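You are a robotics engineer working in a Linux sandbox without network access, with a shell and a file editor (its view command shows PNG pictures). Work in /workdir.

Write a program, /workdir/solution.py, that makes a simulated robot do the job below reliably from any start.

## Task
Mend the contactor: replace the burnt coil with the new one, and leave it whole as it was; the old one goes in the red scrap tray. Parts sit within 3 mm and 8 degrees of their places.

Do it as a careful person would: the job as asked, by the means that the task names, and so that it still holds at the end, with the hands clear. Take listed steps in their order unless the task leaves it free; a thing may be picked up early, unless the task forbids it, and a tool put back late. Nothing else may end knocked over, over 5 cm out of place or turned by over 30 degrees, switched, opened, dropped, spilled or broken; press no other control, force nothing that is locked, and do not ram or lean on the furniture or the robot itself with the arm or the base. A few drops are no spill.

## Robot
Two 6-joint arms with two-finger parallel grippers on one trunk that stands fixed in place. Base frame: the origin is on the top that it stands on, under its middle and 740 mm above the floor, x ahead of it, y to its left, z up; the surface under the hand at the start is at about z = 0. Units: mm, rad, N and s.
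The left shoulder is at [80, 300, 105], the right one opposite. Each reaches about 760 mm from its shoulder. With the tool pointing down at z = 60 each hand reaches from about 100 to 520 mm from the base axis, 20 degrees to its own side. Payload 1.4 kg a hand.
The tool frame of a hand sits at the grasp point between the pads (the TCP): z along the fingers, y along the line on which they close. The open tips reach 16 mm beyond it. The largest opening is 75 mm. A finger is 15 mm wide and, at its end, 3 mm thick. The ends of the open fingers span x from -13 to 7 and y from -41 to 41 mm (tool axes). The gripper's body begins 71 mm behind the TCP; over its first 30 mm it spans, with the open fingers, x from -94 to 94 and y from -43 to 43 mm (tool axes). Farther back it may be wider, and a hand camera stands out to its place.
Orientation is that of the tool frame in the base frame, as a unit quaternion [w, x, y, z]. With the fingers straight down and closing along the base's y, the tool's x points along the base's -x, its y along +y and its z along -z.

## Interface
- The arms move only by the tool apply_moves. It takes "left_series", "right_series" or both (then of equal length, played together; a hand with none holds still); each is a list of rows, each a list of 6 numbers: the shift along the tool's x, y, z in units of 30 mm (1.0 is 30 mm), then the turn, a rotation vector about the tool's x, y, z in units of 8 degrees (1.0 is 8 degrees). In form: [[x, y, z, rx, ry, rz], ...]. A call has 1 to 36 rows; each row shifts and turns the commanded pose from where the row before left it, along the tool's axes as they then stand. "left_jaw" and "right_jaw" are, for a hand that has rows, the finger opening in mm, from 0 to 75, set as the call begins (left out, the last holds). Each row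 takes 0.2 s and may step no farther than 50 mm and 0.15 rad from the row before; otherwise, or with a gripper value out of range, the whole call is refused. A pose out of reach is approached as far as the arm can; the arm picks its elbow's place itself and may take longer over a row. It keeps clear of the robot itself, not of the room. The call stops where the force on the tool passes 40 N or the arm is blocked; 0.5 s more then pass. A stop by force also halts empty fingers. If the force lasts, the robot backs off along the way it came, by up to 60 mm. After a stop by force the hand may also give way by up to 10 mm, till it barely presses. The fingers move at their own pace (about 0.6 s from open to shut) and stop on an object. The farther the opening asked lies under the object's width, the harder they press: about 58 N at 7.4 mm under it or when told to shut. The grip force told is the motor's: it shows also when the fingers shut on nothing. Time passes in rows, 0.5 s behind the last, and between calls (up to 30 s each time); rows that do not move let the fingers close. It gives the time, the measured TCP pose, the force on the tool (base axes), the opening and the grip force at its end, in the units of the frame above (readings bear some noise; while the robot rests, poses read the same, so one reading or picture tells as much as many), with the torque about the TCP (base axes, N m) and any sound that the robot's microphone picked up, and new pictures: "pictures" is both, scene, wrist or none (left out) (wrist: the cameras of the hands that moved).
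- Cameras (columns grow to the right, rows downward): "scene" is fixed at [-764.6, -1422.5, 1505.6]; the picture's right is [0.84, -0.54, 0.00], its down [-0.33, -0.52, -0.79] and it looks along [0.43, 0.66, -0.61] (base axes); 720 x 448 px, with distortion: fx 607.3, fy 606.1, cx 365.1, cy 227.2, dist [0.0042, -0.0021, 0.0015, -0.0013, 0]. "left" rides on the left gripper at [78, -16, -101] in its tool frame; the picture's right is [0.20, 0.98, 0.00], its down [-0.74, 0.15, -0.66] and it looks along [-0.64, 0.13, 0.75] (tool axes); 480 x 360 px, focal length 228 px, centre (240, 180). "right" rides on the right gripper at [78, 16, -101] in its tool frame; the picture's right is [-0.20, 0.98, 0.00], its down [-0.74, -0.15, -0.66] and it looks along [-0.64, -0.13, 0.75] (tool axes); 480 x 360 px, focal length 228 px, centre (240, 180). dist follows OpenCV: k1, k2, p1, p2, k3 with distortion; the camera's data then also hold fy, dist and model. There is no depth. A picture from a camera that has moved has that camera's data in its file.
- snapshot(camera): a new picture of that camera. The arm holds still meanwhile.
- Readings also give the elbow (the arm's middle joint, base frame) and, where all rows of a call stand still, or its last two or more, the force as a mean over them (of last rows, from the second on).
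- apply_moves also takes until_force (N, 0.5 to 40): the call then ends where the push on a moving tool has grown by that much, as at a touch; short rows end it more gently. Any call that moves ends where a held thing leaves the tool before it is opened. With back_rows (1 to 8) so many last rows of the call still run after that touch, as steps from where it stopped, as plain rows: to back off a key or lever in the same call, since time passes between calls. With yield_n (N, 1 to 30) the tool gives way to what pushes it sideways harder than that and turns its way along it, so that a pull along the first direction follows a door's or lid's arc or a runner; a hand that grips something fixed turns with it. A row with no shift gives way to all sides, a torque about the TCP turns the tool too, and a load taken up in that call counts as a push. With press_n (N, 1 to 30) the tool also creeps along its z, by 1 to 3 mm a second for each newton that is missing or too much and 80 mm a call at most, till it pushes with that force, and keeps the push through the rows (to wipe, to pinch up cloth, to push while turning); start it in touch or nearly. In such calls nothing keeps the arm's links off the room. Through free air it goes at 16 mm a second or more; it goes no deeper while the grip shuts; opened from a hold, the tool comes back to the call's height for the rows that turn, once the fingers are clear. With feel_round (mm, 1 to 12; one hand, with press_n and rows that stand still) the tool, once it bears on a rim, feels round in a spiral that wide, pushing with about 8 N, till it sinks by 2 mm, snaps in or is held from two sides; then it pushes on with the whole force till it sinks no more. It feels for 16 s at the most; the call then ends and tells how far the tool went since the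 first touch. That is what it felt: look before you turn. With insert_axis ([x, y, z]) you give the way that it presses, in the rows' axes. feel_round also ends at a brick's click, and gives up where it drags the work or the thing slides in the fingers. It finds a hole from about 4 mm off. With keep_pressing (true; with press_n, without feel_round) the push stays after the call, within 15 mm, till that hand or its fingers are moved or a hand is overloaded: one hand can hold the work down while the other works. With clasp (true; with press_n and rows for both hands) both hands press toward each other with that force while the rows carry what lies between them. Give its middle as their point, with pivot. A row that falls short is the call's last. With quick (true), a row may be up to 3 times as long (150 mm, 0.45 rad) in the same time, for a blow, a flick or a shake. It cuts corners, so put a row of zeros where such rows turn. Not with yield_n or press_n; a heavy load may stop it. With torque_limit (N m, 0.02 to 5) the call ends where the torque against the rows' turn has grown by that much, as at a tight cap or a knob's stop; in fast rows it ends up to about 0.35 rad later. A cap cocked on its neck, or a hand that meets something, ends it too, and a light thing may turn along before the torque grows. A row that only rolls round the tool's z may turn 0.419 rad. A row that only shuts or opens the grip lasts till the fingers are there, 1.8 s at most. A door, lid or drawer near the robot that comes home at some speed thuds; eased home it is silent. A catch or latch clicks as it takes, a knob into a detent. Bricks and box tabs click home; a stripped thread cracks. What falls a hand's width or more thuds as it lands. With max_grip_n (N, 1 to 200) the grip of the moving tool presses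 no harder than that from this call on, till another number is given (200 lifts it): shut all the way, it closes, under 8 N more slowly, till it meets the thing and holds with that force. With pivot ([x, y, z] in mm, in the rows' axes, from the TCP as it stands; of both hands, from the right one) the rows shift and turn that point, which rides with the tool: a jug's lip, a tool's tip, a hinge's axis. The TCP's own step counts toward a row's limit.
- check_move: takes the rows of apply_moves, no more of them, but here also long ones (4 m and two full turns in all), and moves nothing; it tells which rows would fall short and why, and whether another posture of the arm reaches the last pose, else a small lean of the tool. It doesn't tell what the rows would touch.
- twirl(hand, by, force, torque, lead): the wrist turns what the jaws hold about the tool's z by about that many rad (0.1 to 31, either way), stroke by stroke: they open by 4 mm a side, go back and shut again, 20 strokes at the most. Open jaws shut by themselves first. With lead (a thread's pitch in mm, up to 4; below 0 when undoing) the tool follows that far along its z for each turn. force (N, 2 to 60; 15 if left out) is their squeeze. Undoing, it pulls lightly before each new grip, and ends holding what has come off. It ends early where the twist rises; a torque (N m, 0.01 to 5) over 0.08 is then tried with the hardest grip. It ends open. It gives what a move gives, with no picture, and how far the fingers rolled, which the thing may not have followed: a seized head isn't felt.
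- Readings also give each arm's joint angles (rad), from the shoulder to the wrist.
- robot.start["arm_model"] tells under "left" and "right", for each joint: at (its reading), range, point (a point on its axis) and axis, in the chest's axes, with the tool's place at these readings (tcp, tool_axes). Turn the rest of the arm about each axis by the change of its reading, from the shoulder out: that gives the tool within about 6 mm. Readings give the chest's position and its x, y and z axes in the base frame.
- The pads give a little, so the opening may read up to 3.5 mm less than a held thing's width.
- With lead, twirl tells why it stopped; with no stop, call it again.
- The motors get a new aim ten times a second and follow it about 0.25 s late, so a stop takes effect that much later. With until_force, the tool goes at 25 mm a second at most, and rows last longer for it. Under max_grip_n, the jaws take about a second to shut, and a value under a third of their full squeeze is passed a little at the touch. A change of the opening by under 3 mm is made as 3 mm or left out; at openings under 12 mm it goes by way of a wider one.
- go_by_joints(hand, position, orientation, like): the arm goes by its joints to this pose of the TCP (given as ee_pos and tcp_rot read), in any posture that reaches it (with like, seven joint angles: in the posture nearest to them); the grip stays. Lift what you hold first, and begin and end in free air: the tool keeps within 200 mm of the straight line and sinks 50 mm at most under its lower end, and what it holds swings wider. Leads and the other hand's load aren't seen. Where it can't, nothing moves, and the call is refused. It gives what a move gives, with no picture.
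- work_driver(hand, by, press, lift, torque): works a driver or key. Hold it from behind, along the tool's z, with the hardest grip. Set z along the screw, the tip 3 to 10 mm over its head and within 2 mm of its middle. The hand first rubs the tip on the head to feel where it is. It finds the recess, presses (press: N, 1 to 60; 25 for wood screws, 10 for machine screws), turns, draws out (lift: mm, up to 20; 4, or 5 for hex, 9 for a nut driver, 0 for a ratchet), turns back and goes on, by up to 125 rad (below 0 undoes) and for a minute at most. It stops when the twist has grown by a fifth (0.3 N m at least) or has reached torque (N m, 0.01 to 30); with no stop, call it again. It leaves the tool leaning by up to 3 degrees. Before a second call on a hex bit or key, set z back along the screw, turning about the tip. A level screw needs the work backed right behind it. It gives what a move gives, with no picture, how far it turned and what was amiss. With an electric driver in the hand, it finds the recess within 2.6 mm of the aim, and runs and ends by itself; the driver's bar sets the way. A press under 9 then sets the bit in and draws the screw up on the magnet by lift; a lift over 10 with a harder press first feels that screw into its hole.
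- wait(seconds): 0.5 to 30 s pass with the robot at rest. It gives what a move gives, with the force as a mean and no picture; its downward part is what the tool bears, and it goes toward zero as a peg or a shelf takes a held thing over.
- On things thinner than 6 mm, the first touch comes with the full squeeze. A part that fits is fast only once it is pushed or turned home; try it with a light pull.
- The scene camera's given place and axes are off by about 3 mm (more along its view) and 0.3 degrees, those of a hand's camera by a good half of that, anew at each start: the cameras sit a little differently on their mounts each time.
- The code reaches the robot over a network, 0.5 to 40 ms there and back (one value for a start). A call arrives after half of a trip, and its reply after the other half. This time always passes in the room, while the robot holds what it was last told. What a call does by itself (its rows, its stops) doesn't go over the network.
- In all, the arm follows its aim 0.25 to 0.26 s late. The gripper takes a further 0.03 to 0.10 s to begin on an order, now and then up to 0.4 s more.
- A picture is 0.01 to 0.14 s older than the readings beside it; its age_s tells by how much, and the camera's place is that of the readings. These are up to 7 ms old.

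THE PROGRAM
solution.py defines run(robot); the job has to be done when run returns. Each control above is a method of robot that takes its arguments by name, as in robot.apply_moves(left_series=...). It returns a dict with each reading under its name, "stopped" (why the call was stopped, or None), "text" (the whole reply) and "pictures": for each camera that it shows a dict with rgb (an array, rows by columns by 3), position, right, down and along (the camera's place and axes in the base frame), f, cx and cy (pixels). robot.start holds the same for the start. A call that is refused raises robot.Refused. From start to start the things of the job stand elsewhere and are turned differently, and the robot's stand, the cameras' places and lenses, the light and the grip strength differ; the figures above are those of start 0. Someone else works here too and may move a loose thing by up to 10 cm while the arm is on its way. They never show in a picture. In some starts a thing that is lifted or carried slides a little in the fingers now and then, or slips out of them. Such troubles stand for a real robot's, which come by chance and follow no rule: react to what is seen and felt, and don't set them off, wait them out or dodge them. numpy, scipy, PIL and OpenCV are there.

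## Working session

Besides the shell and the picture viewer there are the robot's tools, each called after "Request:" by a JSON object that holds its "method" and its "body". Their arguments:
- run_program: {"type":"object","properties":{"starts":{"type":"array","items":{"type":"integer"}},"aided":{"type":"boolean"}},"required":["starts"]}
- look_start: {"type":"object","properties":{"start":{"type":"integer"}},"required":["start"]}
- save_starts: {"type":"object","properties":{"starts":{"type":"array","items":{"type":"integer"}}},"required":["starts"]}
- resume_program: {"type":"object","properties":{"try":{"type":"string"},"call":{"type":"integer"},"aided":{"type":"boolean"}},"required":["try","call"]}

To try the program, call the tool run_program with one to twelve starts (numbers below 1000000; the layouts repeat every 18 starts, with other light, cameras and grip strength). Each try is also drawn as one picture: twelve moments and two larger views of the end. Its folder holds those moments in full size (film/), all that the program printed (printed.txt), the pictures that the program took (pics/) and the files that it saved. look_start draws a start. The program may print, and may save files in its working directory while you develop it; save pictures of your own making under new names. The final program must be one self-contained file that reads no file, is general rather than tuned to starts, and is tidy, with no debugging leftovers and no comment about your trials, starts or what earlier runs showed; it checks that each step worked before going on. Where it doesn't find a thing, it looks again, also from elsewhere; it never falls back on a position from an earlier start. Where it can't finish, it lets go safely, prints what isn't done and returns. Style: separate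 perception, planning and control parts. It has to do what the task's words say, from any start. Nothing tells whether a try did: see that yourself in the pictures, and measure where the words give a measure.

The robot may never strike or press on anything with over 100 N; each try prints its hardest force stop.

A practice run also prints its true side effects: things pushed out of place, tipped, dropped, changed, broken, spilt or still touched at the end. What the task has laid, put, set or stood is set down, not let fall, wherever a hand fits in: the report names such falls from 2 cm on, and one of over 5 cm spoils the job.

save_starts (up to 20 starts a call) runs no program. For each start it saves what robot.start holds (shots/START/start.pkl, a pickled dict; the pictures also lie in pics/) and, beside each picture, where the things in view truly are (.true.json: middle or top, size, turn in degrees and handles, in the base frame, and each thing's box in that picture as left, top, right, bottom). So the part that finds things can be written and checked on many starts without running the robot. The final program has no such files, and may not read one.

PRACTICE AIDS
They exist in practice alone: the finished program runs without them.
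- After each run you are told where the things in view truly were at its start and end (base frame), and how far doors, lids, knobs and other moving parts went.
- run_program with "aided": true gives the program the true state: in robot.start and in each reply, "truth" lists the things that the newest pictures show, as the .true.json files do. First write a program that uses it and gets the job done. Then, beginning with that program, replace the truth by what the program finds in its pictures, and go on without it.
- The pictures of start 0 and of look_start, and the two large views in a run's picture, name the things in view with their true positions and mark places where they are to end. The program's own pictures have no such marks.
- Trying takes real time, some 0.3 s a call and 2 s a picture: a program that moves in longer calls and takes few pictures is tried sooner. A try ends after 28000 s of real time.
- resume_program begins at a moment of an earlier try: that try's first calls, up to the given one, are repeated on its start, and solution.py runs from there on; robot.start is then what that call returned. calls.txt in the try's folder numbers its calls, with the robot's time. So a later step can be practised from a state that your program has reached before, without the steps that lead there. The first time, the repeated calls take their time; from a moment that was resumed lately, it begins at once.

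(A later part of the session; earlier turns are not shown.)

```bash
        """How far a part at some pose has to rise to be clear of a place."""
        level = {'contactor': self.world.contactor(name).shape.high[2] + 15, 'scrap tray': 65}
        return max(30, level.get(place, 0) - SHAPES[name].levels(frame)[0])

    def hover(self, name, frame, grip, place):
        """How high over its grip on a part the hand comes and goes."""
        return max(self.lift(name, frame, place), open_height(name, frame, frame @ grip.pose))

    # ---- grips and places

    def strain(self, hand, name, grips, frames, place):
        """For each grip and each pose of a part, how awkward it is there; inf where impossible."""
        tools = frames @ np.array([grip.pose for grip in grips])[:, None]
        height = min(self.hover(name, frames[0], grip, place) for grip in grips) + 8
        joints, room = hand.arm.solve(np.array([tools, raised(tools, height)]))
        cost, usable = np.full(tools.shape[:2], np.inf), room.min(0) > .03
        if usable.any():
            joints, room = joints[:, usable], room[:, usable].min(0)
            bodies = self.obstacles(hand, name, *{place} & {'contactor'}, resting=True)
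            outline = hand_outline(jaw_gap(min(grip.width for grip in grips)))
            clear = clearance(hand.arm, joints, outline, bodies)[0].min(0)
            reach = np.linalg.norm(tools[usable, :2, 3] - hand.arm.foot[:2], axis=1)
            cost[usable] = np.where(clear > 2, (
                10 * np.maximum(0, .25 - room) + np.maximum(0, 30 - clear) ** 2 / 120
                + np.abs(joints[0, :, 5]) / 2 + np.abs(reach - 290) / 100
                + np.maximum(0, 210 - reach) / 20), np.inf)
        return cost

    def options(self, name, grips, frames, place):
        """The hands and grips that can serve one of some poses, as plans, best first."""
        plans = []
        for hand in self.hands.values() if grips else ():
            for grip, costs in zip(grips, self.strain(hand, name, grips, frames, place)):
                cost = self._shaken(grip.cost + costs.min())
                plans.append(Plan(cost, hand, grip, frames[costs.argmin()], place))
        return ranked(plans)

    def targets(self, name, place):
        """The poses in which a part may end in the contactor or in the tray, and what each costs."""
        if place == 'contactor':
            frames = self.world.seat(name) @ np.array(turns((0, 180) if 'coil' in name else (0,)))
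            return frames, np.zeros(len(frames))
        frames = np.array([upright(x, 0, TRAY_FLOOR) @ turn
                           for x, turn in product((-22, 0, 22), turns(range(0, 360, 30)))])
        return self.world.pose(place) @ frames, np.abs(frames[:, 0, 3]) / 20

    def spots(self, name):
        """Free poses for a part on the bench round the contactor, and what each costs."""
        middle = self.world.calibration.contactor[:3, 3]
        places = middle + grid(30, 11)
        distance = np.linalg.norm(places - middle, axis=1)
        bodies = self.world.bodies(name) + [Body(MAST, slack=70), Body(FEET, slack=25)]
        free = gaps(places + (0, 0, 5), bodies, True) - np.hypot(*SHAPES[name].high[:2])
        cost = distance / 100 + np.maximum(0, 45 - free) / 15
        for other in set(self.world.loose) & set(PARTS) - {name}:
            apart = np.linalg.norm(places - self.world.loose[other][:3, 3], axis=1)
            cost += np.maximum(0, (170 if other == 'new coil' else 120) - apart) / 10
        for point in self.world.shunned:
            cost += np.maximum(0, 110 - np.linalg.norm(places - point, axis=1)) / 5
        keep = np.flatnonzero((free > 15) & (distance < 330) & (places[:, 0] > 60))
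        headings = turns(range(0, 360, 30))
        frames = [upright(*place) @ turn for place, turn in product(places[keep], headings)]
        return np.array(frames).reshape(-1, 4, 4), np.repeat(cost[keep], len(headings))

    def setdowns(self, name, pickups, stance, onward=None):
        """Plans that follow some pickups by laying the part on the bench in a stance.

        If onward plans are given, one of their grips has to be able to take it from there."""
        places, costs = self.spots(name)
        plans = []
        if onward is not None:
            costs = costs + 5 + np.min([np.full(len(costs), np.inf)] + [
                plan.cost + self.strain(plan.hand, name, [plan.grip], places @ stance, 'bench')[0]
                for plan in distinct(onward, 2)], 0)
        places, costs = places[costs < np.inf], costs[costs < np.inf]
        for pickup in distinct(pickups, 2) if len(places) else ():
            frames = places @ leaned(name, stance, pickup.grip)
            total = costs + self.strain(pickup.hand, name, [pickup.grip], frames, 'bench')[0]
            for _ in range(2):
                target = frames[total.argmin()]
                plans.append(pickup._replace(cost=pickup.cost + total.min(), target=target, place='bench'))
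                total[np.linalg.norm(frames[:, :3, 3] - target[:3, 3], axis=1) < 70] = np.inf
        return plans

    def deliveries(self, name, place):
        """Plans that take an upright part to a place, or on the bench to where that is easier."""
        source, plans, onward = self.world.place_of(name), [], None
        pickups = self.options(name, usual_grips(name, source == 'contactor'),
                               self.world.pose(name)[None], source)
        if place != 'bench':
            (frames, costs), grips = self.targets(name, place), usual_grips(name, place == 'contactor')
            for pickup in pickups:
                if pickup.grip.width in [grip.width for grip in grips]:
                    total = costs + self.strain(pickup.hand, name, [pickup.grip], frames, place)[0]
                    plans.append(pickup._replace(cost=pickup.cost + total.min(),
                                                 target=frames[total.argmin()], place=place))
            if min([plan.cost for plan in plans], default=np.inf) < 13:
                return ranked(plans)
            onward = self.options(name, grips, frames, place)[:1]
        return ranked(plans + self.setdowns(name, pickups, np.eye(4), onward))

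    def rightings(self, name, pickups):
        """Plans that follow some pickups by standing the part upright, or a step nearer to that."""
        plans = []
        for lying, stance in enumerate(stances(name)):
            usable = ranked(plan._replace(cost=plan.cost + fitted(
                name, plan.grip._replace(cost=0), leaned(name, stance, plan.grip)).cost)
                for plan in pickups)
            onward = None
            if lying and usable:
                grips = ranked(fitted(name, grip, stance) for grip in pinches(name))
                grips = ranked(fitted(name, grip, leaned(name, np.eye(4), grip)) for grip in grips)
                onward = [Plan(grip.cost, hand, grip, None, 'bench')
                          for grip, hand in product(grips, self.hands.values())]
            plans += self.setdowns(name, usable, stance, onward)
            if len(ranked(plans)) >= 4:
                break
        return ranked(plans)

    def transfers(self, name, place):
        """Plans for taking a part to the 'bench', 'scrap tray' or 'contactor', or toward it."""
        plans = [] if self.world.astray(name) else self.deliveries(name, place)
        if plans or name in self.world.seated:
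            return plans
        frame, bodies = self.world.pose(name), self.world.bodies(name)
        near = [body for body in bodies if gaps([frame[:3, 3]], [body])[0] < 160]
        grips = ranked(fitted(name, grip, frame, near) for grip in pinches(name))
        return self.rightings(name, self.options(name, grips, frame[None], self.world.place_of(name)))

    def unloadings(self, hand):
        """Plans for putting what a hand holds on the bench."""
        grip = Grip(0, inv(hand.load_pose), hand.load_width)
        return self.rightings(hand.load, [Plan(0, hand, grip, None, 'bench')])
EOF
python - <<'EOF'
p='/workdir/src/4_control.py'; s=open(p).read()
def rep(a,b):
    global s
    assert s.count(a)==1,(a,s.count(a))
    s=s.replace(a,b)
rep('''class Slipped(Trouble):
    """The held part has left the fingers."""


''','')
rep('''    def bodies(self, slack, joints=None):''','''    @property
    def slipped(self):
        """Whether the part that it took has left the fingers."""
        return self.load is not None and self.opening < self.load_width - 5

    def bodies(self, slack, joints=None):''')
rep('''            if self.load is not None and self.opening < self.load_width - 6:
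                raise Slipped(f'the {self.load} slipped out of the fingers')''','''            if self.slipped:
                raise Trouble(f'the {self.load} slipped out of the fingers')''')
rep('''        for force in (6, 9):
            height = self.pose[2, 3]
            if self.follow(self.line(target), 5, until_force=force):
                break
            if self.pose[2, 3] > height - 2 and force > 6:
                break
        return self.pose[2, 3] < target[2, 3] + 4
''','''        return (any(self.follow(self.line(target), 5, until_force=force) for force in (6, 9))
                or self.pose[2, 3] < target[2, 3] + 4)
''')
rep('''    # ---- moving in touch
''','''    def rise(self, tool, height, stride=200):
        """Draw back from a tool pose as far toward a height as the arm can, stride by stride."""
        start = np.linalg.norm(self.pose[:3, 3] - tool[:3, 3])
        while height > start and self.arm.solve(backed(tool, height))[1] < .02:
            height -= 5
        for back in np.linspace(start, height, int(np.ceil(max(0, height - start) / stride)) + 1)[1:]:
            self.go(backed(tool, back), 3 if stride < 50 else 6, 8 if stride < 50 else 14)

    # ---- moving in touch
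''')
rep('''        self.set_jaw(width - 10)
        if abs(self.opening - width + 1) > 3.5 or self.squeeze < 8:
            raise Trouble(f'the fingers did not close on the {name}')
''','''        self.set_jaw(width - 10)
        if abs(self.opening - width + 1) > 3.5 or self.squeeze < 8:
            raise Trouble(f'the fingers did not close on the {name}')
''')
rep('''        self.set_jaw(jaw_gap(self.load_width))''','''        self.set_jaw(jaw_gap(self.load_width + 1))''')
open(p,'w').write(s)
EOF
cat > src/5_job.py <<'EOF'


# =============================================================================
# The job
# =============================================================================

class Job:
    """Takes the contactor apart and puts it together again, checking each step.

    What comes next is always worked out from where things are, so it can go on after a trouble."""

    MOST_STEPS, MOST_TROUBLES = 70, 16

    def __init__(self, robot):
        self.robot, self.world = robot, World()
        self.hands = {side: Hand(robot, side, self.world.calibration) for side in HANDS}
        self.eyes = Eyes(robot, self.world, self.hands)
        self.planner = Planner(self.world, self.hands)
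        self.handled = None     # the loose part that fingers are round, and may have pushed
        self.stuck = False      # whether the hands have stayed where a trouble stopped them
        self.unchecked = False  # whether a trouble may have shifted something in the contactor

    # ---- getting about

    def travel(self, hand, goal):
        if np.abs(goal - hand.joints).max() > .04:
            if not hand.follow(self.planner.route(hand, goal), 16 if hand.load else 28):
                raise Trouble(f'the {hand.side} hand met something')

    def carry(self, hand, frame):
        """Bring the held part to a pose."""
        goal, room = hand.arm.solve(frame @ inv(hand.load_pose))
        if room < 0:
            raise Trouble(f'the {hand.side} arm does not reach there')
        self.travel(hand, goal)

    def park(self, but=None):
        for hand in self.hands.values():
            if hand is not but:
                self.travel(hand, self.planner.rest(hand))

    def feasible(self, hand, *tools):
        """Whether the robot can take a hand through some tool poses, its other arm parked."""
        self.park(but=hand)
        goals = hand.arm.solve(np.array(tools))[0]
        try:
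            legs = [self.planner.route(hand, goals[0])[::4]]
            for start, goal in zip(goals, goals[1:]):
                far = np.abs(goal - start).max() > .6
                legs.append(self.planner.route(hand, goal, start)[4::4] if far else [goal])
        except Trouble:
            return False
        return hand.can_follow(np.vstack(legs))

    # ---- finding things

    def survey(self):
        """Find the leaflet, the contactor, the tray and the new coil."""
        eyes, pictures = self.eyes, self.robot.start['pictures']
        for name in ('scrap tray', 'new coil'):
            self.world.lose(name, upright(270))
        eyes.find_leaflet([eyes.view(name, picture) for name, picture in pictures.items()])
        for inward in (.9, .3, 1.3):
            for hand in self.hands.values():
                self.travel(hand, self.planner.lookout(hand, inward))
            pictures = {name: self.robot.snapshot(camera=name)['pictures'][name] for name in pictures}
            views = [eyes.view(name, picture) for name, picture in pictures.items()]
            if 'leaflet' not in self.world.loose:
                eyes.find_leaflet(views)
            if eyes.find_contactor(views):
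                break
        else:
            raise Trouble('the contactor is nowhere to be seen')
        views = [eyes.view(name, picture) for name, picture in pictures.items()]
        eyes.find_leaflet(views)
        for name in list(self.world.lost):
            eyes.find_standing(name, views, self.world.calibration.contactor[:3, 3], 420)

    def look_round(self, point, skip):
        """Views of a point from two places, and that of the scene camera."""
        views = []
        for hand, joints in self.planner.viewpoints(point)[skip:skip + 6]:
            if len(views) < 2 and self.feasible(hand, hand.arm.tool(joints)):
                self.travel(hand, joints)
                views.append(self.eyes.view(hand.side))
        return views + [self.eyes.view('scene')]

    def hunt(self, name):
        """Look for a lost thing: round where it was last, then all over the bench."""
        last = self.world.lost[name][:3, 3]
        points = [np.array([x, y, 0]) for x, y in product((90, 330), (-380, -130, 130, 380))]
        points.sort(key=lambda point: np.linalg.norm(point - last))
        for point, skip in [(last, 0), (last, 2), *((point, 0) for point in points)]:
            views = self.look_round(point, skip)
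            find = self.eyes.find_fallen if name in PARTS else self.eyes.find_standing
            if find(name, views, point, 220):
                return
        raise Trouble(f'the {name} is nowhere to be seen')

    def look_at(self, hand, name, view=None):
        """See where a thing is now. Tells by how much that is off where it was taken to be."""
        before, view = self.world.pose(name), view or self.eyes.view(hand.side)
        if name in self.world.seated and not view.anchored:
            raise Trouble('the contactor does not show where it should')
        if not (self.eyes.sits if name in self.world.seated else self.eyes.find_again)(name, view):
            self.world.lose(name, before)
            raise Trouble(f'the {name} does not show where it should')
        twist = twist_between(before, self.world.pose(name), before[:3, 3])
        return np.linalg.norm(twist * (60, 60, 60, 1, 1, 1))

    # ---- taking a part

    def approach(self, name, place):
        """Bring the best hand, open, over a part, wherever that is by then. Gives the plan."""
        for _ in range(5):
            frame, source = self.world.pose(name), self.world.place_of(name)
            for plan in self.planner.transfers(name, place)[:16]:
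                hand, tools = plan.hand, []
                for where, at in ((source, frame), (plan.place, plan.target)):
                    height = self.planner.hover(name, at, plan.grip, where)
                    tools += [backed(at @ plan.grip.pose, back) for back in (height, 0, height)]
                if self.feasible(hand, *tools):
                    break
            else:
                raise Trouble(f'no hand can take the {name} to the {place}')
            if abs(hand.opening - jaw_gap(plan.grip.width)) > 3:
                hand.set_jaw(jaw_gap(plan.grip.width))
            self.travel(hand, hand.arm.solve(tools[0])[0])
            astray = self.world.astray(name)
            if self.look_at(hand, name) < (9 if astray else 20) and self.world.astray(name) == astray:
                return plan
        raise Trouble(f'the {name} does not stay in one place')

    def take(self, name, place):
        """Pick a part up, ready for its way to a place. Gives the plan."""
        plan = self.approach(name, place)
        hand, source = plan.hand, self.world.place_of(name)

        def tool(back=0):
            return backed(self.world.pose(name) @ plan.grip.pose, back)

        clear = open_height(name, self.world.pose(name), tool())
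        hand.go(tool(min(clear, hand.pose[2, 3] - tool()[2, 3])), 3)
        self.handled = name if name in self.world.loose else None
        for back in (clear - 18, 0) if self.world.astray(name) else (0,):
            if not hand.feel_down(tool(back)):
                raise Trouble(f'the fingers met something on their way round the {name}')
            view = self.eyes.view(hand.side)
            if self.handled:
                self.eyes.refine(name, view)
            hand.go(tool(back), 1.6)
        frame, start = self.world.pose(name), tool()
        lift = self.planner.lift(name, frame, source)
        hand.grasp(name, frame, plan.grip.width)
        if name == 'cover' and source == 'contactor':
            self.unsnap(hand)
        self.handled = None
        self.world.forget(name)
        hand.rise(start, lift, 200 if source == 'bench' else 25)
        return plan

    def unsnap(self, hand):
        """Pull the cover up, harder and harder, till its catches let go."""
        height, hand.heard = hand.pose[2, 3], ''
        for _ in range(18):
            hand.shift((0, 0, 4))
            if 'pop' in hand.heard or hand.pose[2, 3] > height + 10:
                return
            if hand.force[2] < -34:
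                break
        hand.release()
        raise Trouble('the cover does not come off')

    # ---- putting a part down

    def put_down(self, hand, target, place):
        """Set the held part down on the bench or in the tray, and see that it stands there."""
        name, lift = hand.load, self.planner.lift(hand.load, target, place)
        for _ in range(3):
            self.carry(hand, raised(target, lift))
            view = self.eyes.view(hand.side)
            seen = self.eyes.measure_held(hand, view)
            if place == 'bench':
                self.check_spot(view, name, target)
                break
            target = inv(self.world.pose(place)) @ target
            moved = self.look_at(hand, place, view)
            target = self.world.pose(place) @ target
            if moved < 25:
                break
        tool = target @ inv(hand.load_pose)
        hand.go(raised(tool, min(lift, max(20, hand.pose[2, 3] - tool[2, 3]))), 4)
        hand.feel_down(raised(tool, 3))
        if not hand.bear_down() or hand.pose[2, 3] > tool[2, 3] + (10 if seen else 28):
            self.world.shunned.append(target[:3, 3])
            raise Trouble(f'the {name} did not come to rest on the {place}')
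        self.world.put(name, settled(name, hand.release(), target))
        self.handled = name
        hand.rise(hand.pose, max(lift, open_height(name, target, hand.pose)))
        self.look_at(hand, name)
        self.handled = None

    def check_spot(self, view, name, target):
        """See that nothing has been moved to where a part is to be set down."""
        if len(self.world.shunned) < 4 and not self.eyes.bare(view, name, target):
            self.world.shunned.append(target[:3, 3])
            views = [view, self.eyes.view('scene')]
            for other, frame in list(self.world.loose.items()):
                if other != 'leaflet' and not self.world.astray(other):
                    self.eyes.find_standing(other, views, frame[:3, 3], 130, least=3.9)
            raise Trouble(f'the place for the {name} is not free')

    def line_up(self, hand, turn, height, tolerance):
        """Bring the held part over its seat, by what the camera shows of both."""
        for _ in range(7):
            view = self.eyes.view(hand.side)
            if not self.eyes.measure_held(hand, view):
                raise Trouble(f'the {hand.load} does not show in the fingers')
            if not view.anchored and tolerance < 2:
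                raise Trouble(f'the seat of the {hand.load} does not show')
            now = hand.held_pose[2, 3] - self.world.seat(hand.load)[2, 3]
            goal = raised(self.world.seat(hand.load) @ turn, np.clip(now, height - 1.5, height + 3))
            goal = goal @ inv(hand.load_pose)
            if hand.miss(goal) < tolerance:
                return
            if hand.miss(goal) < 4:
                hand.nudge(goal)
            else:
                hand.go(goal, 3)
            tolerance *= 1.1

    def gap(self, hand):
        """How high the held part is over its seat."""
        self.eyes.measure_held(hand, self.eyes.view(hand.side))
        return hand.held_pose[2, 3] - self.world.seat(hand.load)[2, 3]

    def fit_in(self, hand, target):
        """Seat the held part in the contactor, and see that it sits there."""
        name = hand.load
        turn, gates = inv(self.world.seat(name)) @ target, PARTS[name].gates
        turn = upright(yaw=np.pi * (turn[0, 0] < 0))
        self.carry(hand, raised(self.world.seat(name) @ turn, gates[0] + 3))
        hand.heard = ''
        for attempt in range(4):
            for gate, below in zip(gates, (*gates[1:], 2)):
                if attempt == 0 or below < self.gap(hand) + 2:
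                    self.line_up(hand, turn, gate, 2.5 if gate == gates[0] else .9)
                    frame = raised(self.world.seat(name) @ turn, below)
                    if not hand.feel_down(frame @ inv(hand.load_pose)):
                        break
            if self.settle(hand) and (name != 'cover' or self.snap(hand)):
                break
            hand.relax()
        else:
            raise Trouble(f'the {name} does not go into its seat')
        frame = hand.release()
        self.world.seated += (name,)
        hand.rise(hand.pose, open_height(name, frame, hand.pose))
        self.look_at(hand, name)

    def settle(self, hand):
        """Press the held part lightly toward its seat, wiggling if it hangs. Tells if it got there."""
        allowed = 3.4 if hand.load == 'cover' else 2.8
        for radius in (4, 7, 0):
            hand.bear_down()
            if self.gap(hand) < allowed:
                return True
            if radius:
                hand.wiggle(radius)
                hand.relax()
        return False

    def snap(self, hand):
        """Press the cover down, harder and harder. Tells whether its catches took."""
        for _ in range(18):
            taken = 'snap' in hand.heard or 'click' in hand.heard
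            hand.shift((0, 0, -4))
            if taken or hand.force[2] > 33:
                break
        return 'snap' in hand.heard or 'click' in hand.heard

    def bring(self, name, place):
        plan = self.take(name, place)
        if plan.place == 'contactor':
            self.fit_in(plan.hand, plan.target)
        else:
            self.put_down(plan.hand, plan.target, plan.place)

    # ---- after a trouble

    def back_off(self, hand):
        """Take stock of what a hand holds, and draw it up out of whatever it is in."""
        if hand.slipped:
            self.world.lose(hand.load, hand.held_pose)
            hand.load = None
        hand.relax()
        if hand.load:
            self.world.forget(hand.load)
            hand.rise(hand.pose, self.planner.escape(hand), 25)
        else:
            if hand.squeeze > 5:
                hand.set_jaw(jaw_gap(hand.opening))
            hand.rise(hand.pose, 160 - hand.pose[2, 3])

    def unload(self, hand):
        """Put what a hand holds on the bench, to take it afresh from there."""
        self.eyes.measure_held(hand, self.eyes.view(hand.side))
        for plan in self.planner.unloadings(hand)[:8]:
            tool = plan.target @ plan.grip.pose
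            if self.feasible(hand, raised(tool, 30), tool):
                return self.put_down(hand, plan.target, 'bench')
        raise Trouble(f'there is no place for the {hand.load}')

    def recover(self):
        if self.handled in self.world.loose:
            self.world.lose(self.handled, self.world.loose[self.handled])
        self.handled = None
        for hand in self.hands.values():
            self.back_off(hand)
        self.stuck = False

    # ---- the whole

    def steps_left(self):
        """The parts that still have to be brought somewhere, in order, each with its place."""
        seated, steps = self.world.seated, []
        if 'burnt coil' in seated:
            steps, seated = [(name, 'bench') for name in seated[:0:-1]], ()
        if not self.world.in_tray('burnt coil'):
            steps.append(('burnt coil', 'scrap tray'))
        return steps + [(name, 'contactor') for name in MENDED[len(seated):]]

    def advance(self):
        """Do what comes next. Tells whether anything was left to do."""
        world = self.world
        laden = [hand for hand in self.hands.values() if hand.load]
        strays = [name for name in world.loose if world.astray(name)
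                  and not (name == 'burnt coil' and world.in_tray(name))]
        if self.stuck:
            self.recover()
        elif not world.contactor_found:
            self.survey()
        elif laden:
            self.unload(laden[0])
        elif world.lost:
            self.hunt(next(iter(world.lost)))
        elif strays:
            self.bring(max(strays, key=lambda name: world.pose(name)[2, 3]), 'bench')
        elif self.unchecked and 'new coil' in world.seated:
            self.approach(world.seated[-1], 'bench')
            self.unchecked = False
        elif self.steps_left():
            self.unchecked = False
            self.bring(*self.steps_left()[0])
        else:
            self.park()
            return False
        return True

    def work(self):
        """Do the job. Tells whether it is done."""
        troubles = 0
        for _ in range(self.MOST_STEPS):
            try:
                if not self.advance():
                    return True
            except Trouble as trouble:
                print(f'Trouble: {trouble}.')
                troubles += 1
                self.stuck = self.unchecked = True
                self.planner.whim = min(troubles - 1, 4)
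                if troubles == self.MOST_TROUBLES:
                    break
        return False

    def let_go(self):
        """Leave off: set down what is held, at worst right where it is, and take the hands away."""
        with suppress(Trouble):
            self.recover()
        for hand in self.hands.values():
            with suppress(Trouble):
                if hand.load:
                    self.unload(hand)
            with suppress(Trouble):
                if hand.load:
                    hand.feel_down(raised(hand.pose, -SHAPES[hand.load].levels(hand.held_pose)[0]))
                    hand.bear_down()
                    hand.release()
            with suppress(Trouble):
                self.back_off(hand)
                self.travel(hand, self.planner.rest(hand))


def run(robot):
    job = Job(robot)
    if job.work():
        print('Done: the new coil is in, the contactor is whole, the burnt coil is in the scrap tray.')
    else:
        job.let_go()
        print('Not done:', '; '.join(f'{name} to the {place}' for name, place in job.steps_left()))
EOF
python - <<'EOF'
p='/workdir/src/3_planning.py'; s=open(p).read()
def rep(a,b):
    global s
    assert s.count(a)==1,(a,s.count(a))
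    s=s.replace(a,b)
rep('''def distinct(plans''','''def settled(name, frame, target):
    """The pose that a part let go at some pose drops into, on the level of a target pose."""
    shape = SHAPES[name]
    up = frame[2, :3].round() / np.linalg.norm(frame[2, :3].round())
    stance = shape.resting(rot(np.cross(frame[:3, :3] @ up, (0, 0, 1))) @ frame[:3, :3])
    return upright(*apply(frame, shape.centre)[:2], shape.levels(target)[0]) @ stance


def distinct(plans''')
rep('''    def hover(self''','''    def escape(self, hand):
        """How far a laden hand has to rise for its load to be clear of what is under it."""
        name, frame = hand.load, hand.held_pose
        level = {'contactor': self.world.contactor().shape.high[2] + 15, 'scrap tray': 65}
        return level.get(self.world.place_of(name, frame), 30) - SHAPES[name].levels(frame)[0]

    def hover(self''')
open(p,'w').write(s)
p='/workdir/src/2_perception.py'; s=open(p).read()
rep('''    def place_of(self, name):
        """What a part is in, on or against: the 'contactor', the 'scrap tray' or the 'bench'."""
        points = apply(self.pose(name), lattice(SHAPES[name].low, SHAPES[name].high, 15))''','''    def place_of(self, name, frame=None):
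        """What a part is in, over or against: the 'contactor', the 'scrap tray' or the 'bench'."""
        points = apply(self.pose(name) if frame is None else frame,
                       lattice(SHAPES[name].low, SHAPES[name].high, 15))''')
open(p,'w').write(s)
p='/workdir/src/1_geometry.py'; s=open(p).read()
rep("from functools","from contextlib import suppress\nfrom functools")
open(p,'w').write(s)
EOF
sh dev/build.sh; python -c "
import sys; sys.path.insert(0,'dev'); import core as c,time,numpy as np
for n in c.PARTS:
    t=time.time(); g=c.pinches(n); print(n,len(g),time.time()-t,{w:sum(x.width==w for x in g) for w in set(x.width for x in g)})
"
```

```text
cover 2118 0.42186760902404785 {58: 1818, 44: 300}
contact carrier 3028 0.2790188789367676 {36: 1566, 68: 1462}
armature 1826 0.6124913692474365 {58: 250, 20: 1576}
burnt coil 3444 0.25982236862182617 {38: 1744, 46: 1700}
new coil 3444 0.253922700881958 {38: 1744, 46: 1700}
```

```bash
cd /workdir; ls; ls dev; wc -l src/*.py; cat dev/build.sh; cat src/1_geometry.py
```

```text
dev
pics
runs
shots
solution.py
src
start0
__pycache__
build.sh
core.py
dims.txt
exp1.py
exp_self.py
exp_slip.py
grid.py
hooks.py
kin.py
lg
lib.py
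mont.py
old
ov.py
probe_old.py
shim.py
show.py
solution_shim.py
tru.py
vis.py
vw.py
  422 src/1_geometry.py
  652 src/2_perception.py
  387 src/3_planning.py
  233 src/4_control.py
  400 src/5_job.py
 2094 total
cd /workdir && cat src/[1-9]_*.py > dev/core.py
"""Mend the contactor: swap its burnt coil for the new one and scrap the burnt one.

Things are found by matching their models to pictures, and the same pictures
correct the arms' readings. The file has five parts: geometry and models,
perception, planning, control, and the job. Units are mm, rad and N; a pose is
a 4 x 4 matrix, in the base frame unless another is named.
"""
from collections import namedtuple
from contextlib import suppress
from functools import cached_property, lru_cache
from itertools import product

import cv2
import numpy as np
from scipy.spatial import ConvexHull, cKDTree
from scipy.spatial.transform import Rotation


class Trouble(Exception):
    """A step did not work out."""


# =============================================================================
# Geometry and models
# =============================================================================

def rot(vector):
    """Rotation matrices of rotation vectors."""
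    return Rotation.from_rotvec(vector).as_matrix()


def rotvec(matrix):
    """Rotation vectors of rotation matrices."""
    return Rotation.from_matrix(matrix).as_rotvec()


def pose(rotation, position):
    """Poses from rotation matrices and positions."""
    out = np.zeros(np.shape(rotation)[:-2] + (4, 4))
    out[..., :3, :3], out[..., :3, 3], out[..., 3, 3] = rotation, position, 1
    return out


def pose_from_axes(axes, position):
    """The pose whose x, y and z lie nearest to three rounded axes."""
    u, _, v = np.linalg.svd(np.transpose(axes))
    return pose(u @ v, position)


def upright(x=0, y=0, z=0, yaw=0):
    """The pose of something that stands upright."""
    return pose(rot([0, 0, yaw]), [x, y, z])


def raised(frame, height):
    return upright(z=height) @ frame


def backed(tool, distance):
    """A tool pose drawn back in the plane of its fingers, as straight up as that allows."""
    way = (0, 0, 1) - tool[2, 1] * tool[:3, 1]
    return upright(*distance * way / np.linalg.norm(way)) @ tool


def pointing_down(position, yaw=0, tilt=0):
    """A tool pose with the fingers down, their tips tilted forward along the heading yaw."""
    return pose(rot([0, 0, yaw]) @ rot([0, np.pi - tilt, 0]), position)


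def inv(frame):
    return np.linalg.inv(frame)


def apply(frame, points):
    """Points given in a frame, in the frame that its pose is given in."""
    return points @ np.swapaxes(frame[..., :3, :3], -1, -2) + (
        frame[:3, 3] if frame.ndim == 2 else frame[..., None, :3, 3])


def twisted(frame, twist, centre):
    """A pose turned about a centre by twist[:3] and shifted by twist[3:]."""
    turn = rot(twist[:3])
    return pose(turn, centre - turn @ centre + twist[3:]) @ frame


def twist_between(first, second, centre):
    """The twist about a centre that takes the first pose to the second."""
    change = second @ inv(first)
    return np.r_[rotvec(change[:3, :3]), apply(change, centre) - centre]


def wrap(angle):
    return (angle + np.pi) % (2 * np.pi) - np.pi


def heading(frame):
    return np.arctan2(frame[1, 0], frame[0, 0])


def slant(frame):
    """The angle between a pose's z and straight up."""
    return np.arccos(np.clip(frame[..., 2, 2], -1, 1))


def rectangle(x0, x1, y0, y1):
    return [(x0, y0), (x1, y0), (x1, y1), (x0, y1)]


def polygon(x, y, radius, sides):
    angles = np.arange(sides) * 2 * np.pi / sides
    return np.c_[x + radius * np.cos(angles), y + radius * np.sin(angles)]


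def cuboid(x0, x1, y0, y1, z0, z1):
    return np.array(list(product((x0, x1), (y0, y1), (z0, z1))), float)


def lattice(low, high, spacing):
    """Points that fill a box, no farther apart than the spacing."""
    lines = [np.linspace(a, b, int(np.ceil((b - a) / spacing)) + 1) for a, b in zip(low, high)]
    return np.array(list(product(*lines)))


def hull_planes(solids):
    """The outward face planes of convex solids, padded to one length."""
    faces = [np.unique(ConvexHull(solid).equations.round(5), axis=0) for solid in solids]
    most = max(map(len, faces))
    return np.array([np.resize(face, (most, 4)) for face in faces], np.float32)


# Typical colour, and the spread of its brightness and of its hue (on a log scale).
MATERIALS = {
    'bench': ((194, 149, 108), .4, .08),
    'plate': ((113, 118, 120), .3, .045),
    'paper': ((200, 189, 172), .3, .04),
    'black': ((58, 55, 53), .5, .05),
    'steel': ((140, 135, 130), .75, .09),
    'grey': ((165, 158, 147), .3, .04),
    'red': ((128, 48, 35), .35, .15),
    'tray': ((153, 38, 30), .45, .22),
    'copper': ((191, 101, 53), .5, .27),
    'yellow': ((178, 142, 35), .4, .21),
    'burnt': ((45, 35, 29), .5, .085),
    'hole': ((19, 15, 13), .6, .085),
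    'brass': ((103, 81, 26), .7, .38),
}
BENCH = 0
GLOSSY = ('steel', 'copper', 'brass')


class Shape:
    """A thing as convex solids of known materials, and the edges that show on it."""

    def __init__(self):
        self.solids, self.materials, self.edges = [], [], []

    def solid(self, material, corners):
        self.solids.append(np.array(corners, float))
        self.materials.append(list(MATERIALS).index(material))

    def line(self, *points):
        self.edges += zip(points, points[1:])

    def prism(self, material, outline, z0, z1, show='top sides foot'):
        low, high = ([(x, y, z) for x, y in outline] for z in (z0, z1))
        self.solid(material, low + high)
        if 'top' in show:
            self.line(*high, high[0])
        if 'foot' in show:
            self.line(*low, low[0])
        if 'sides' in show:
            self.edges += zip(low, high)

    def box(self, material, x0, x1, y0, y1, z0, z1, show='top sides foot'):
        self.prism(material, rectangle(x0, x1, y0, y1), z0, z1, show)

    def patch(self, material, x0, x1, y0, y1, z):
        self.box(material, x0, x1, y0, y1, z - .5, z + .05, 'top')

    def rod(self, start, end, radius):
        along = np.subtract(end, start) / np.linalg.norm(np.subtract(end, start))
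        ring = polygon(0, 0, radius, 8) @ np.linalg.svd(along[None])[2][1:]
        self.solid('black', np.r_[ring + start, ring + end])

    def include(self, other, height, with_edges):
        """Add another shape that sits at some height in this one."""
        self.solids += [solid + (0, 0, height) for solid in other.solids]
        self.materials += list(other.materials)
        if with_edges:
            self.edges += list(other.edges + (0, 0, height))

    def finish(self, bulk=None):
        """Close the shape. Its bulk is the coarse outline that a hand keeps clear of."""
        self.edges = np.array(self.edges, float).reshape(-1, 2, 3)
        self.materials = np.array(self.materials)
        self.planes = hull_planes(self.solids)
        self.corners = np.vstack(self.solids)
        self.low, self.high = self.corners.min(0), self.corners.max(0)
        self.centre = (self.low + self.high) / 2
        self.bulk = hull_planes(bulk or [cuboid(*np.c_[self.low, self.high].ravel())])
        return self

    def levels(self, frame):
        """The heights of its lowest and its highest point at a pose."""
        heights = apply(frame, self.corners)[:, 2]
        return heights.min(), heights.max()

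    def resting(self, turn):
        """The pose, turned so, in which it rests on the bench with its middle over the origin."""
        frame = pose(turn, -turn @ self.centre)
        return raised(frame, -self.levels(frame)[0])


# Each model has its origin under its middle. The contactor's parts are long in x.

def cover_shape():
    shape = Shape()
    shape.box('grey', -50, 50, -29, 29, 0, 72.3)
    shape.box('black', -22, 22, -22.4, 22.4, 72.3, 88.1)
    for x, (y0, y1) in product((-50.05, 50.05), ((-24, -12), (-6, 6), (12, 24))):
        shape.box('black', .98 * x, x, y0, y1, 50, 64.2, '')
        shape.line((x, y0, 50), (x, y1, 50), (x, y1, 64.2), (x, y0, 64.2), (x, y0, 50))
    return shape.finish()


def carrier_shape():
    shape = Shape()
    shape.box('red', -34, 34, -18, 18, 0, 18.6)
    shape.box('copper', -5, 5, -5, 5, 18.6, 38.5, 'top sides')
    for y in (-12, 0, 12):
        shape.box('copper', -31.2, 31.2, y - 3.6, y + 3.6, 18.6, 19.8, 'top')
    return shape.finish()


def armature_shape():
    shape = Shape()
    shape.box('steel', -29.2, 29.2, -10, 10, 9.3, 23, 'top sides')
    shape.box('steel', -7, 7, -10, 10, 0, 9.3, 'sides foot')
    for side in (-1, 1):
        shape.box('steel', side * 29.2, side * 44, -7.1, 7.1, 9.3, 11, 'top')
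        shape.box('steel', side * 20.7, side * 29.2, -10, 10, 0, 9.3, 'sides foot')
        for y in (-10, 10):
            shape.line((side * 7, y, 9.3), (side * 20.7, y, 9.3))
    return shape.finish()


def coil_shape(material, bore):
    shape = Shape()
    shape.box(material, -19, 19, -23.1, 23.1, 0, 30.1)
    shape.patch(bore, -8.6, 8.6, -11.2, 11.2, 30.1)
    for side in (-1, 1):
        shape.patch('brass', -5.8, 5.8, side * 14, side * 21, 30.1)
    return shape.finish()


def tray_shape():
    shape = Shape()
    shape.box('tray', -75, 75, -60, 60, 0, 3, 'foot')
    for side in (-1, 1):
        shape.box('tray', side * 71, side * 75, -60, 60, 3, 40, '')
        shape.box('tray', -75, 75, side * 56, side * 60, 3, 40, '')
    rim = [(x, y, 40) for x, y in rectangle(-75, 75, -60, 60)]
    shape.line(*rim, rim[0])
    shape.edges += [((x, y, 0), (x, y, z)) for x, y, z in rim]
    return shape.finish(shape.solids[1:])


def leaflet_shape():
    """A leaning card on a flat foot, with the boldest of its illustrations."""
    shape = Shape()
    for material, relief, outline in (
            ('paper', 0, rectangle(-210, 210, 5, 267)),
            ('black', .5, rectangle(-171, -80, 16, 106)),
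            ('black', .5, ((197, 175), (157, 202), (106, 184), (145, 158))),
            ('black', .5, ((95, 46), (59, 64), (-8, 74), (-44, 60), (18, 19))),
            ('yellow', .5, rectangle(29, 73, 166, 195))):
        face = [(z * .566 - 100 - relief, y, z) for y, z in outline]
        shape.solid(material, face + [(x + 3, y, z) for x, y, z in face])
        shape.line(*face, face[0])
    shape.box('paper', -90, 96, -210, 210, 0, 3, 'top')
    return shape.finish([np.vstack(shape.solids)])


# seat: height of its foot in the contactor; grip: height of the usual grasp point over its foot;
# gates: heights over the seat at which it is lined up on its way in; faces: pairs of flat faces
# to close on, the usual pair first, each as (heading of the hand, width, height of their middle).
Part = namedtuple('Part', 'shape seat grip gates faces')
COIL_FACES = ((0, 46, 15), (90, 38, 15))
PARTS = {
    'cover': Part(cover_shape(), 26, 54, (98, 47, 19), ((0, 58, 45), (90, 44, 80))),
    'contact carrier': Part(carrier_shape(), 71, 20.5, (26, 12), ((0, 36, 9), (90, 68, 9))),
    'armature': Part(armature_shape(), 55.5, 24, (26, 10), ((0, 20, 15), (90, 58, 17), (90, 58, 3))),
    'burnt coil': Part(coil_shape('burnt', 'hole'), 31, 22, (46, 26), COIL_FACES),
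    'new coil': Part(coil_shape('yellow', 'brass'), 31, 22, (46, 26), COIL_FACES),
}
SHAPES = {'scrap tray': tray_shape(), 'leaflet': leaflet_shape(),
          **{name: part.shape for name, part in PARTS.items()}}
TRAY_FLOOR = 3
MENDED = ('new coil', 'armature', 'contact carrier', 'cover')


@lru_cache
def contactor_shape(seated):
    """The base on its plate with the named parts in it. Only fixed edges count."""
    shape = Shape()
    shape.box('plate', -83.9, 83.9, -74, 74, 0, 8.5, 'top foot')
    shape.patch('paper', -82.3, -72.3, -56, 56, 8.6)
    shape.box('black', -49.8, 49.8, -29, 29, 8.5, 25.1)
    shape.box('black', -47, 47, -26, 26, 25.1, 30, '')
    shape.box('steel', -5.6, 5.6, -8.6, 8.6, 31, 52.5, 'top')
    for i in (-1, 1):
        shape.box('steel', i * 21.1, i * 29.2, -10, 10, 31, 51.5, 'top sides')
        shape.prism('steel', polygon(i * 38, 0, 5.5, 8), 31, 64.4, 'top')
        for j in (-1, 1):
            shape.prism('steel', polygon(i * 76.1, j * 66.3, 5, 8), 8.5, 11.2, 'top')
            shape.box('steel', i * 23.2, i * 37, j * 29, j * 44.6, 8.5, 12.3, '')
            shape.line(*[(i * x, j * y, 12.3)
                         for x, y in ((23.2, 31), (23.2, 44.6), (37, 44.6), (37, 31))])
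    for name in seated:
        shape.include(PARTS[name].shape, PARTS[name].seat, name == 'cover')
    top = max(solid[:, 2].max() for solid in shape.solids)
    return shape.finish([cuboid(-84, 84, -74, 74, 0, 12), cuboid(-50, 50, -29, 29, 0, top)])


# Sections of a finger, from the tip back: z, x of its far side, y of its inner and outer side.
FINGER = ((16, -2, 0, 2), (-13, -28, 0, 7), (-50, -58, 2, 24), (-72, -58, 2, 27))


@lru_cache
def gripper_shape(opening):
    """The gripper in the tool frame."""
    shape = Shape()
    for side in (-1, 1):
        sections = [[(x, side * (opening / 2 + y), z) for x in (far, 7) for y in (inner, outer)]
                    for z, far, inner, outer in FINGER]
        for first, second in zip(sections, sections[1:]):
            shape.solid('black', first + second)
    shape.box('black', -90, 8, -46, 46, -101, -64, '')
    return shape.finish(shape.solids)


def rods_shape(rods, boxes=()):
    """A piece of the robot: round rods, each given by its ends and its radius, and boxes."""
    shape = Shape()
    for rod in rods:
        shape.rod(*rod)
    for box in boxes:
        shape.box('black', *box, '')
    return shape.finish(shape.solids)


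MAST = rods_shape([((0, 0, 0), (0, 0, 50), 47), ((0, 0, 50), (0, 0, 90), 36),
                   ((0, 0, 85), (-165, 0, 541), 21), ((-165, 0, 541), (-165, 0, 660), 23),
                   ((-121, -68, 661), (-121, 68, 661), 36)])
FEET = rods_shape([((60, y, 0), (60, y, 130), 55) for y in (-300, 300)],
                  [(24, 96, y - 100, y + 100, 0, 35) for y in (-300, 300)])

# A shape at a pose, and by how much it may reach beyond its model.
Body = namedtuple('Body', 'shape pose slack', defaults=(np.eye(4), 1.))

HANDS = {'left': 1, 'right': -1}
JOINTS = [0, 1, 3, 4, 5, 6]


class Kinematics:
    """One arm's joints and tool pose. Every method also takes arrays of postures or poses."""

    def __init__(self, start, side):
        model, chest = start['arm_model'][side], np.array(start['chest position'])
        self.home, self.limits, points, axes = (
            np.array(model[key], float)[JOINTS] for key in ('at', 'range', 'point', 'axis'))
        self.points = points + chest
        self.axes = axes / np.linalg.norm(axes, axis=1, keepdims=True)
        self.home_tool = pose_from_axes(model['tool_axes'], model['tcp'] + chest)
        self.foot = self.points[0] * (1, 1, 0)

    def chain(self, joints):
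        """The tool pose, and a point and the direction of each joint's axis."""
        turn = rot((self.axes * (joints - self.home)[..., None]).reshape(-1, 3))
        turn = turn.reshape(np.shape(joints) + (3, 3))
        links = pose(turn, self.points - (turn @ self.points[..., None])[..., 0])
        for i in range(1, 6):
            links[..., i, :, :] = links[..., i - 1, :, :] @ links[..., i, :, :]
        points = (links[..., :3, :3] @ self.points[..., None])[..., 0] + links[..., :3, 3]
        axes = (links[..., :3, :3] @ self.axes[..., None])[..., 0]
        return links[..., 5, :, :] @ self.home_tool, points, axes

    def tool(self, joints):
        return self.chain(joints)[0]

    def solve(self, target):
        """The joints for a tool pose, and their room to the limits (negative: out of reach)."""
        targets = target.reshape(-1, 4, 4)
        joints = np.tile(self.home, (len(targets), 1))
        joints[:, 0] = np.arctan2(*(targets[:, :3, 3] - self.foot)[:, 1::-1].T)
        todo = np.arange(len(targets))
        for _ in range(25):
            tool, points, axes = self.chain(joints[todo])
            turn = rotvec(targets[todo, :3, :3] @ tool[:, :3, :3].transpose(0, 2, 1))
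            error = np.c_[targets[todo, :3, 3] - tool[:, :3, 3], 200 * turn]
            effect = np.concatenate([np.cross(axes, tool[:, None, :3, 3] - points), 200 * axes], 2)
            step = np.linalg.solve(effect @ effect.transpose(0, 2, 1) + 25 * np.eye(6),
                                   effect @ error[..., None])[..., 0]
            joints[todo] += step / np.maximum(1, 2 * np.abs(step).max(1, keepdims=True))
            todo = todo[np.linalg.norm(error, axis=1) > .1]
            if not len(todo):
                break
        room = self.room(joints)
        room[todo] = -1
        return joints.reshape(target.shape[:-2] + (6,)), room.reshape(target.shape[:-2])

    def room(self, joints):
        return np.minimum(joints - self.limits[:, 0], self.limits[:, 1] - joints).min(-1)

    def links(self, joints):
        """The arm from its foot to the gripper, as one shape."""
        tool, (_, shoulder, elbow, wrist, _, _), _ = self.chain(joints)
        return rods_shape([(self.foot, shoulder + (0, 0, 30), 45),
                           (shoulder, elbow + .15 * (elbow - shoulder), 43),
                           (elbow + .15 * (elbow - wrist), wrist + .12 * (wrist - elbow), 46),
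                           (wrist, apply(tool, np.array([-44, 0, -90])), 45),
                           (*apply(tool, np.array([[0, 0, -115], [98, 0, -105]])), 24)])
```

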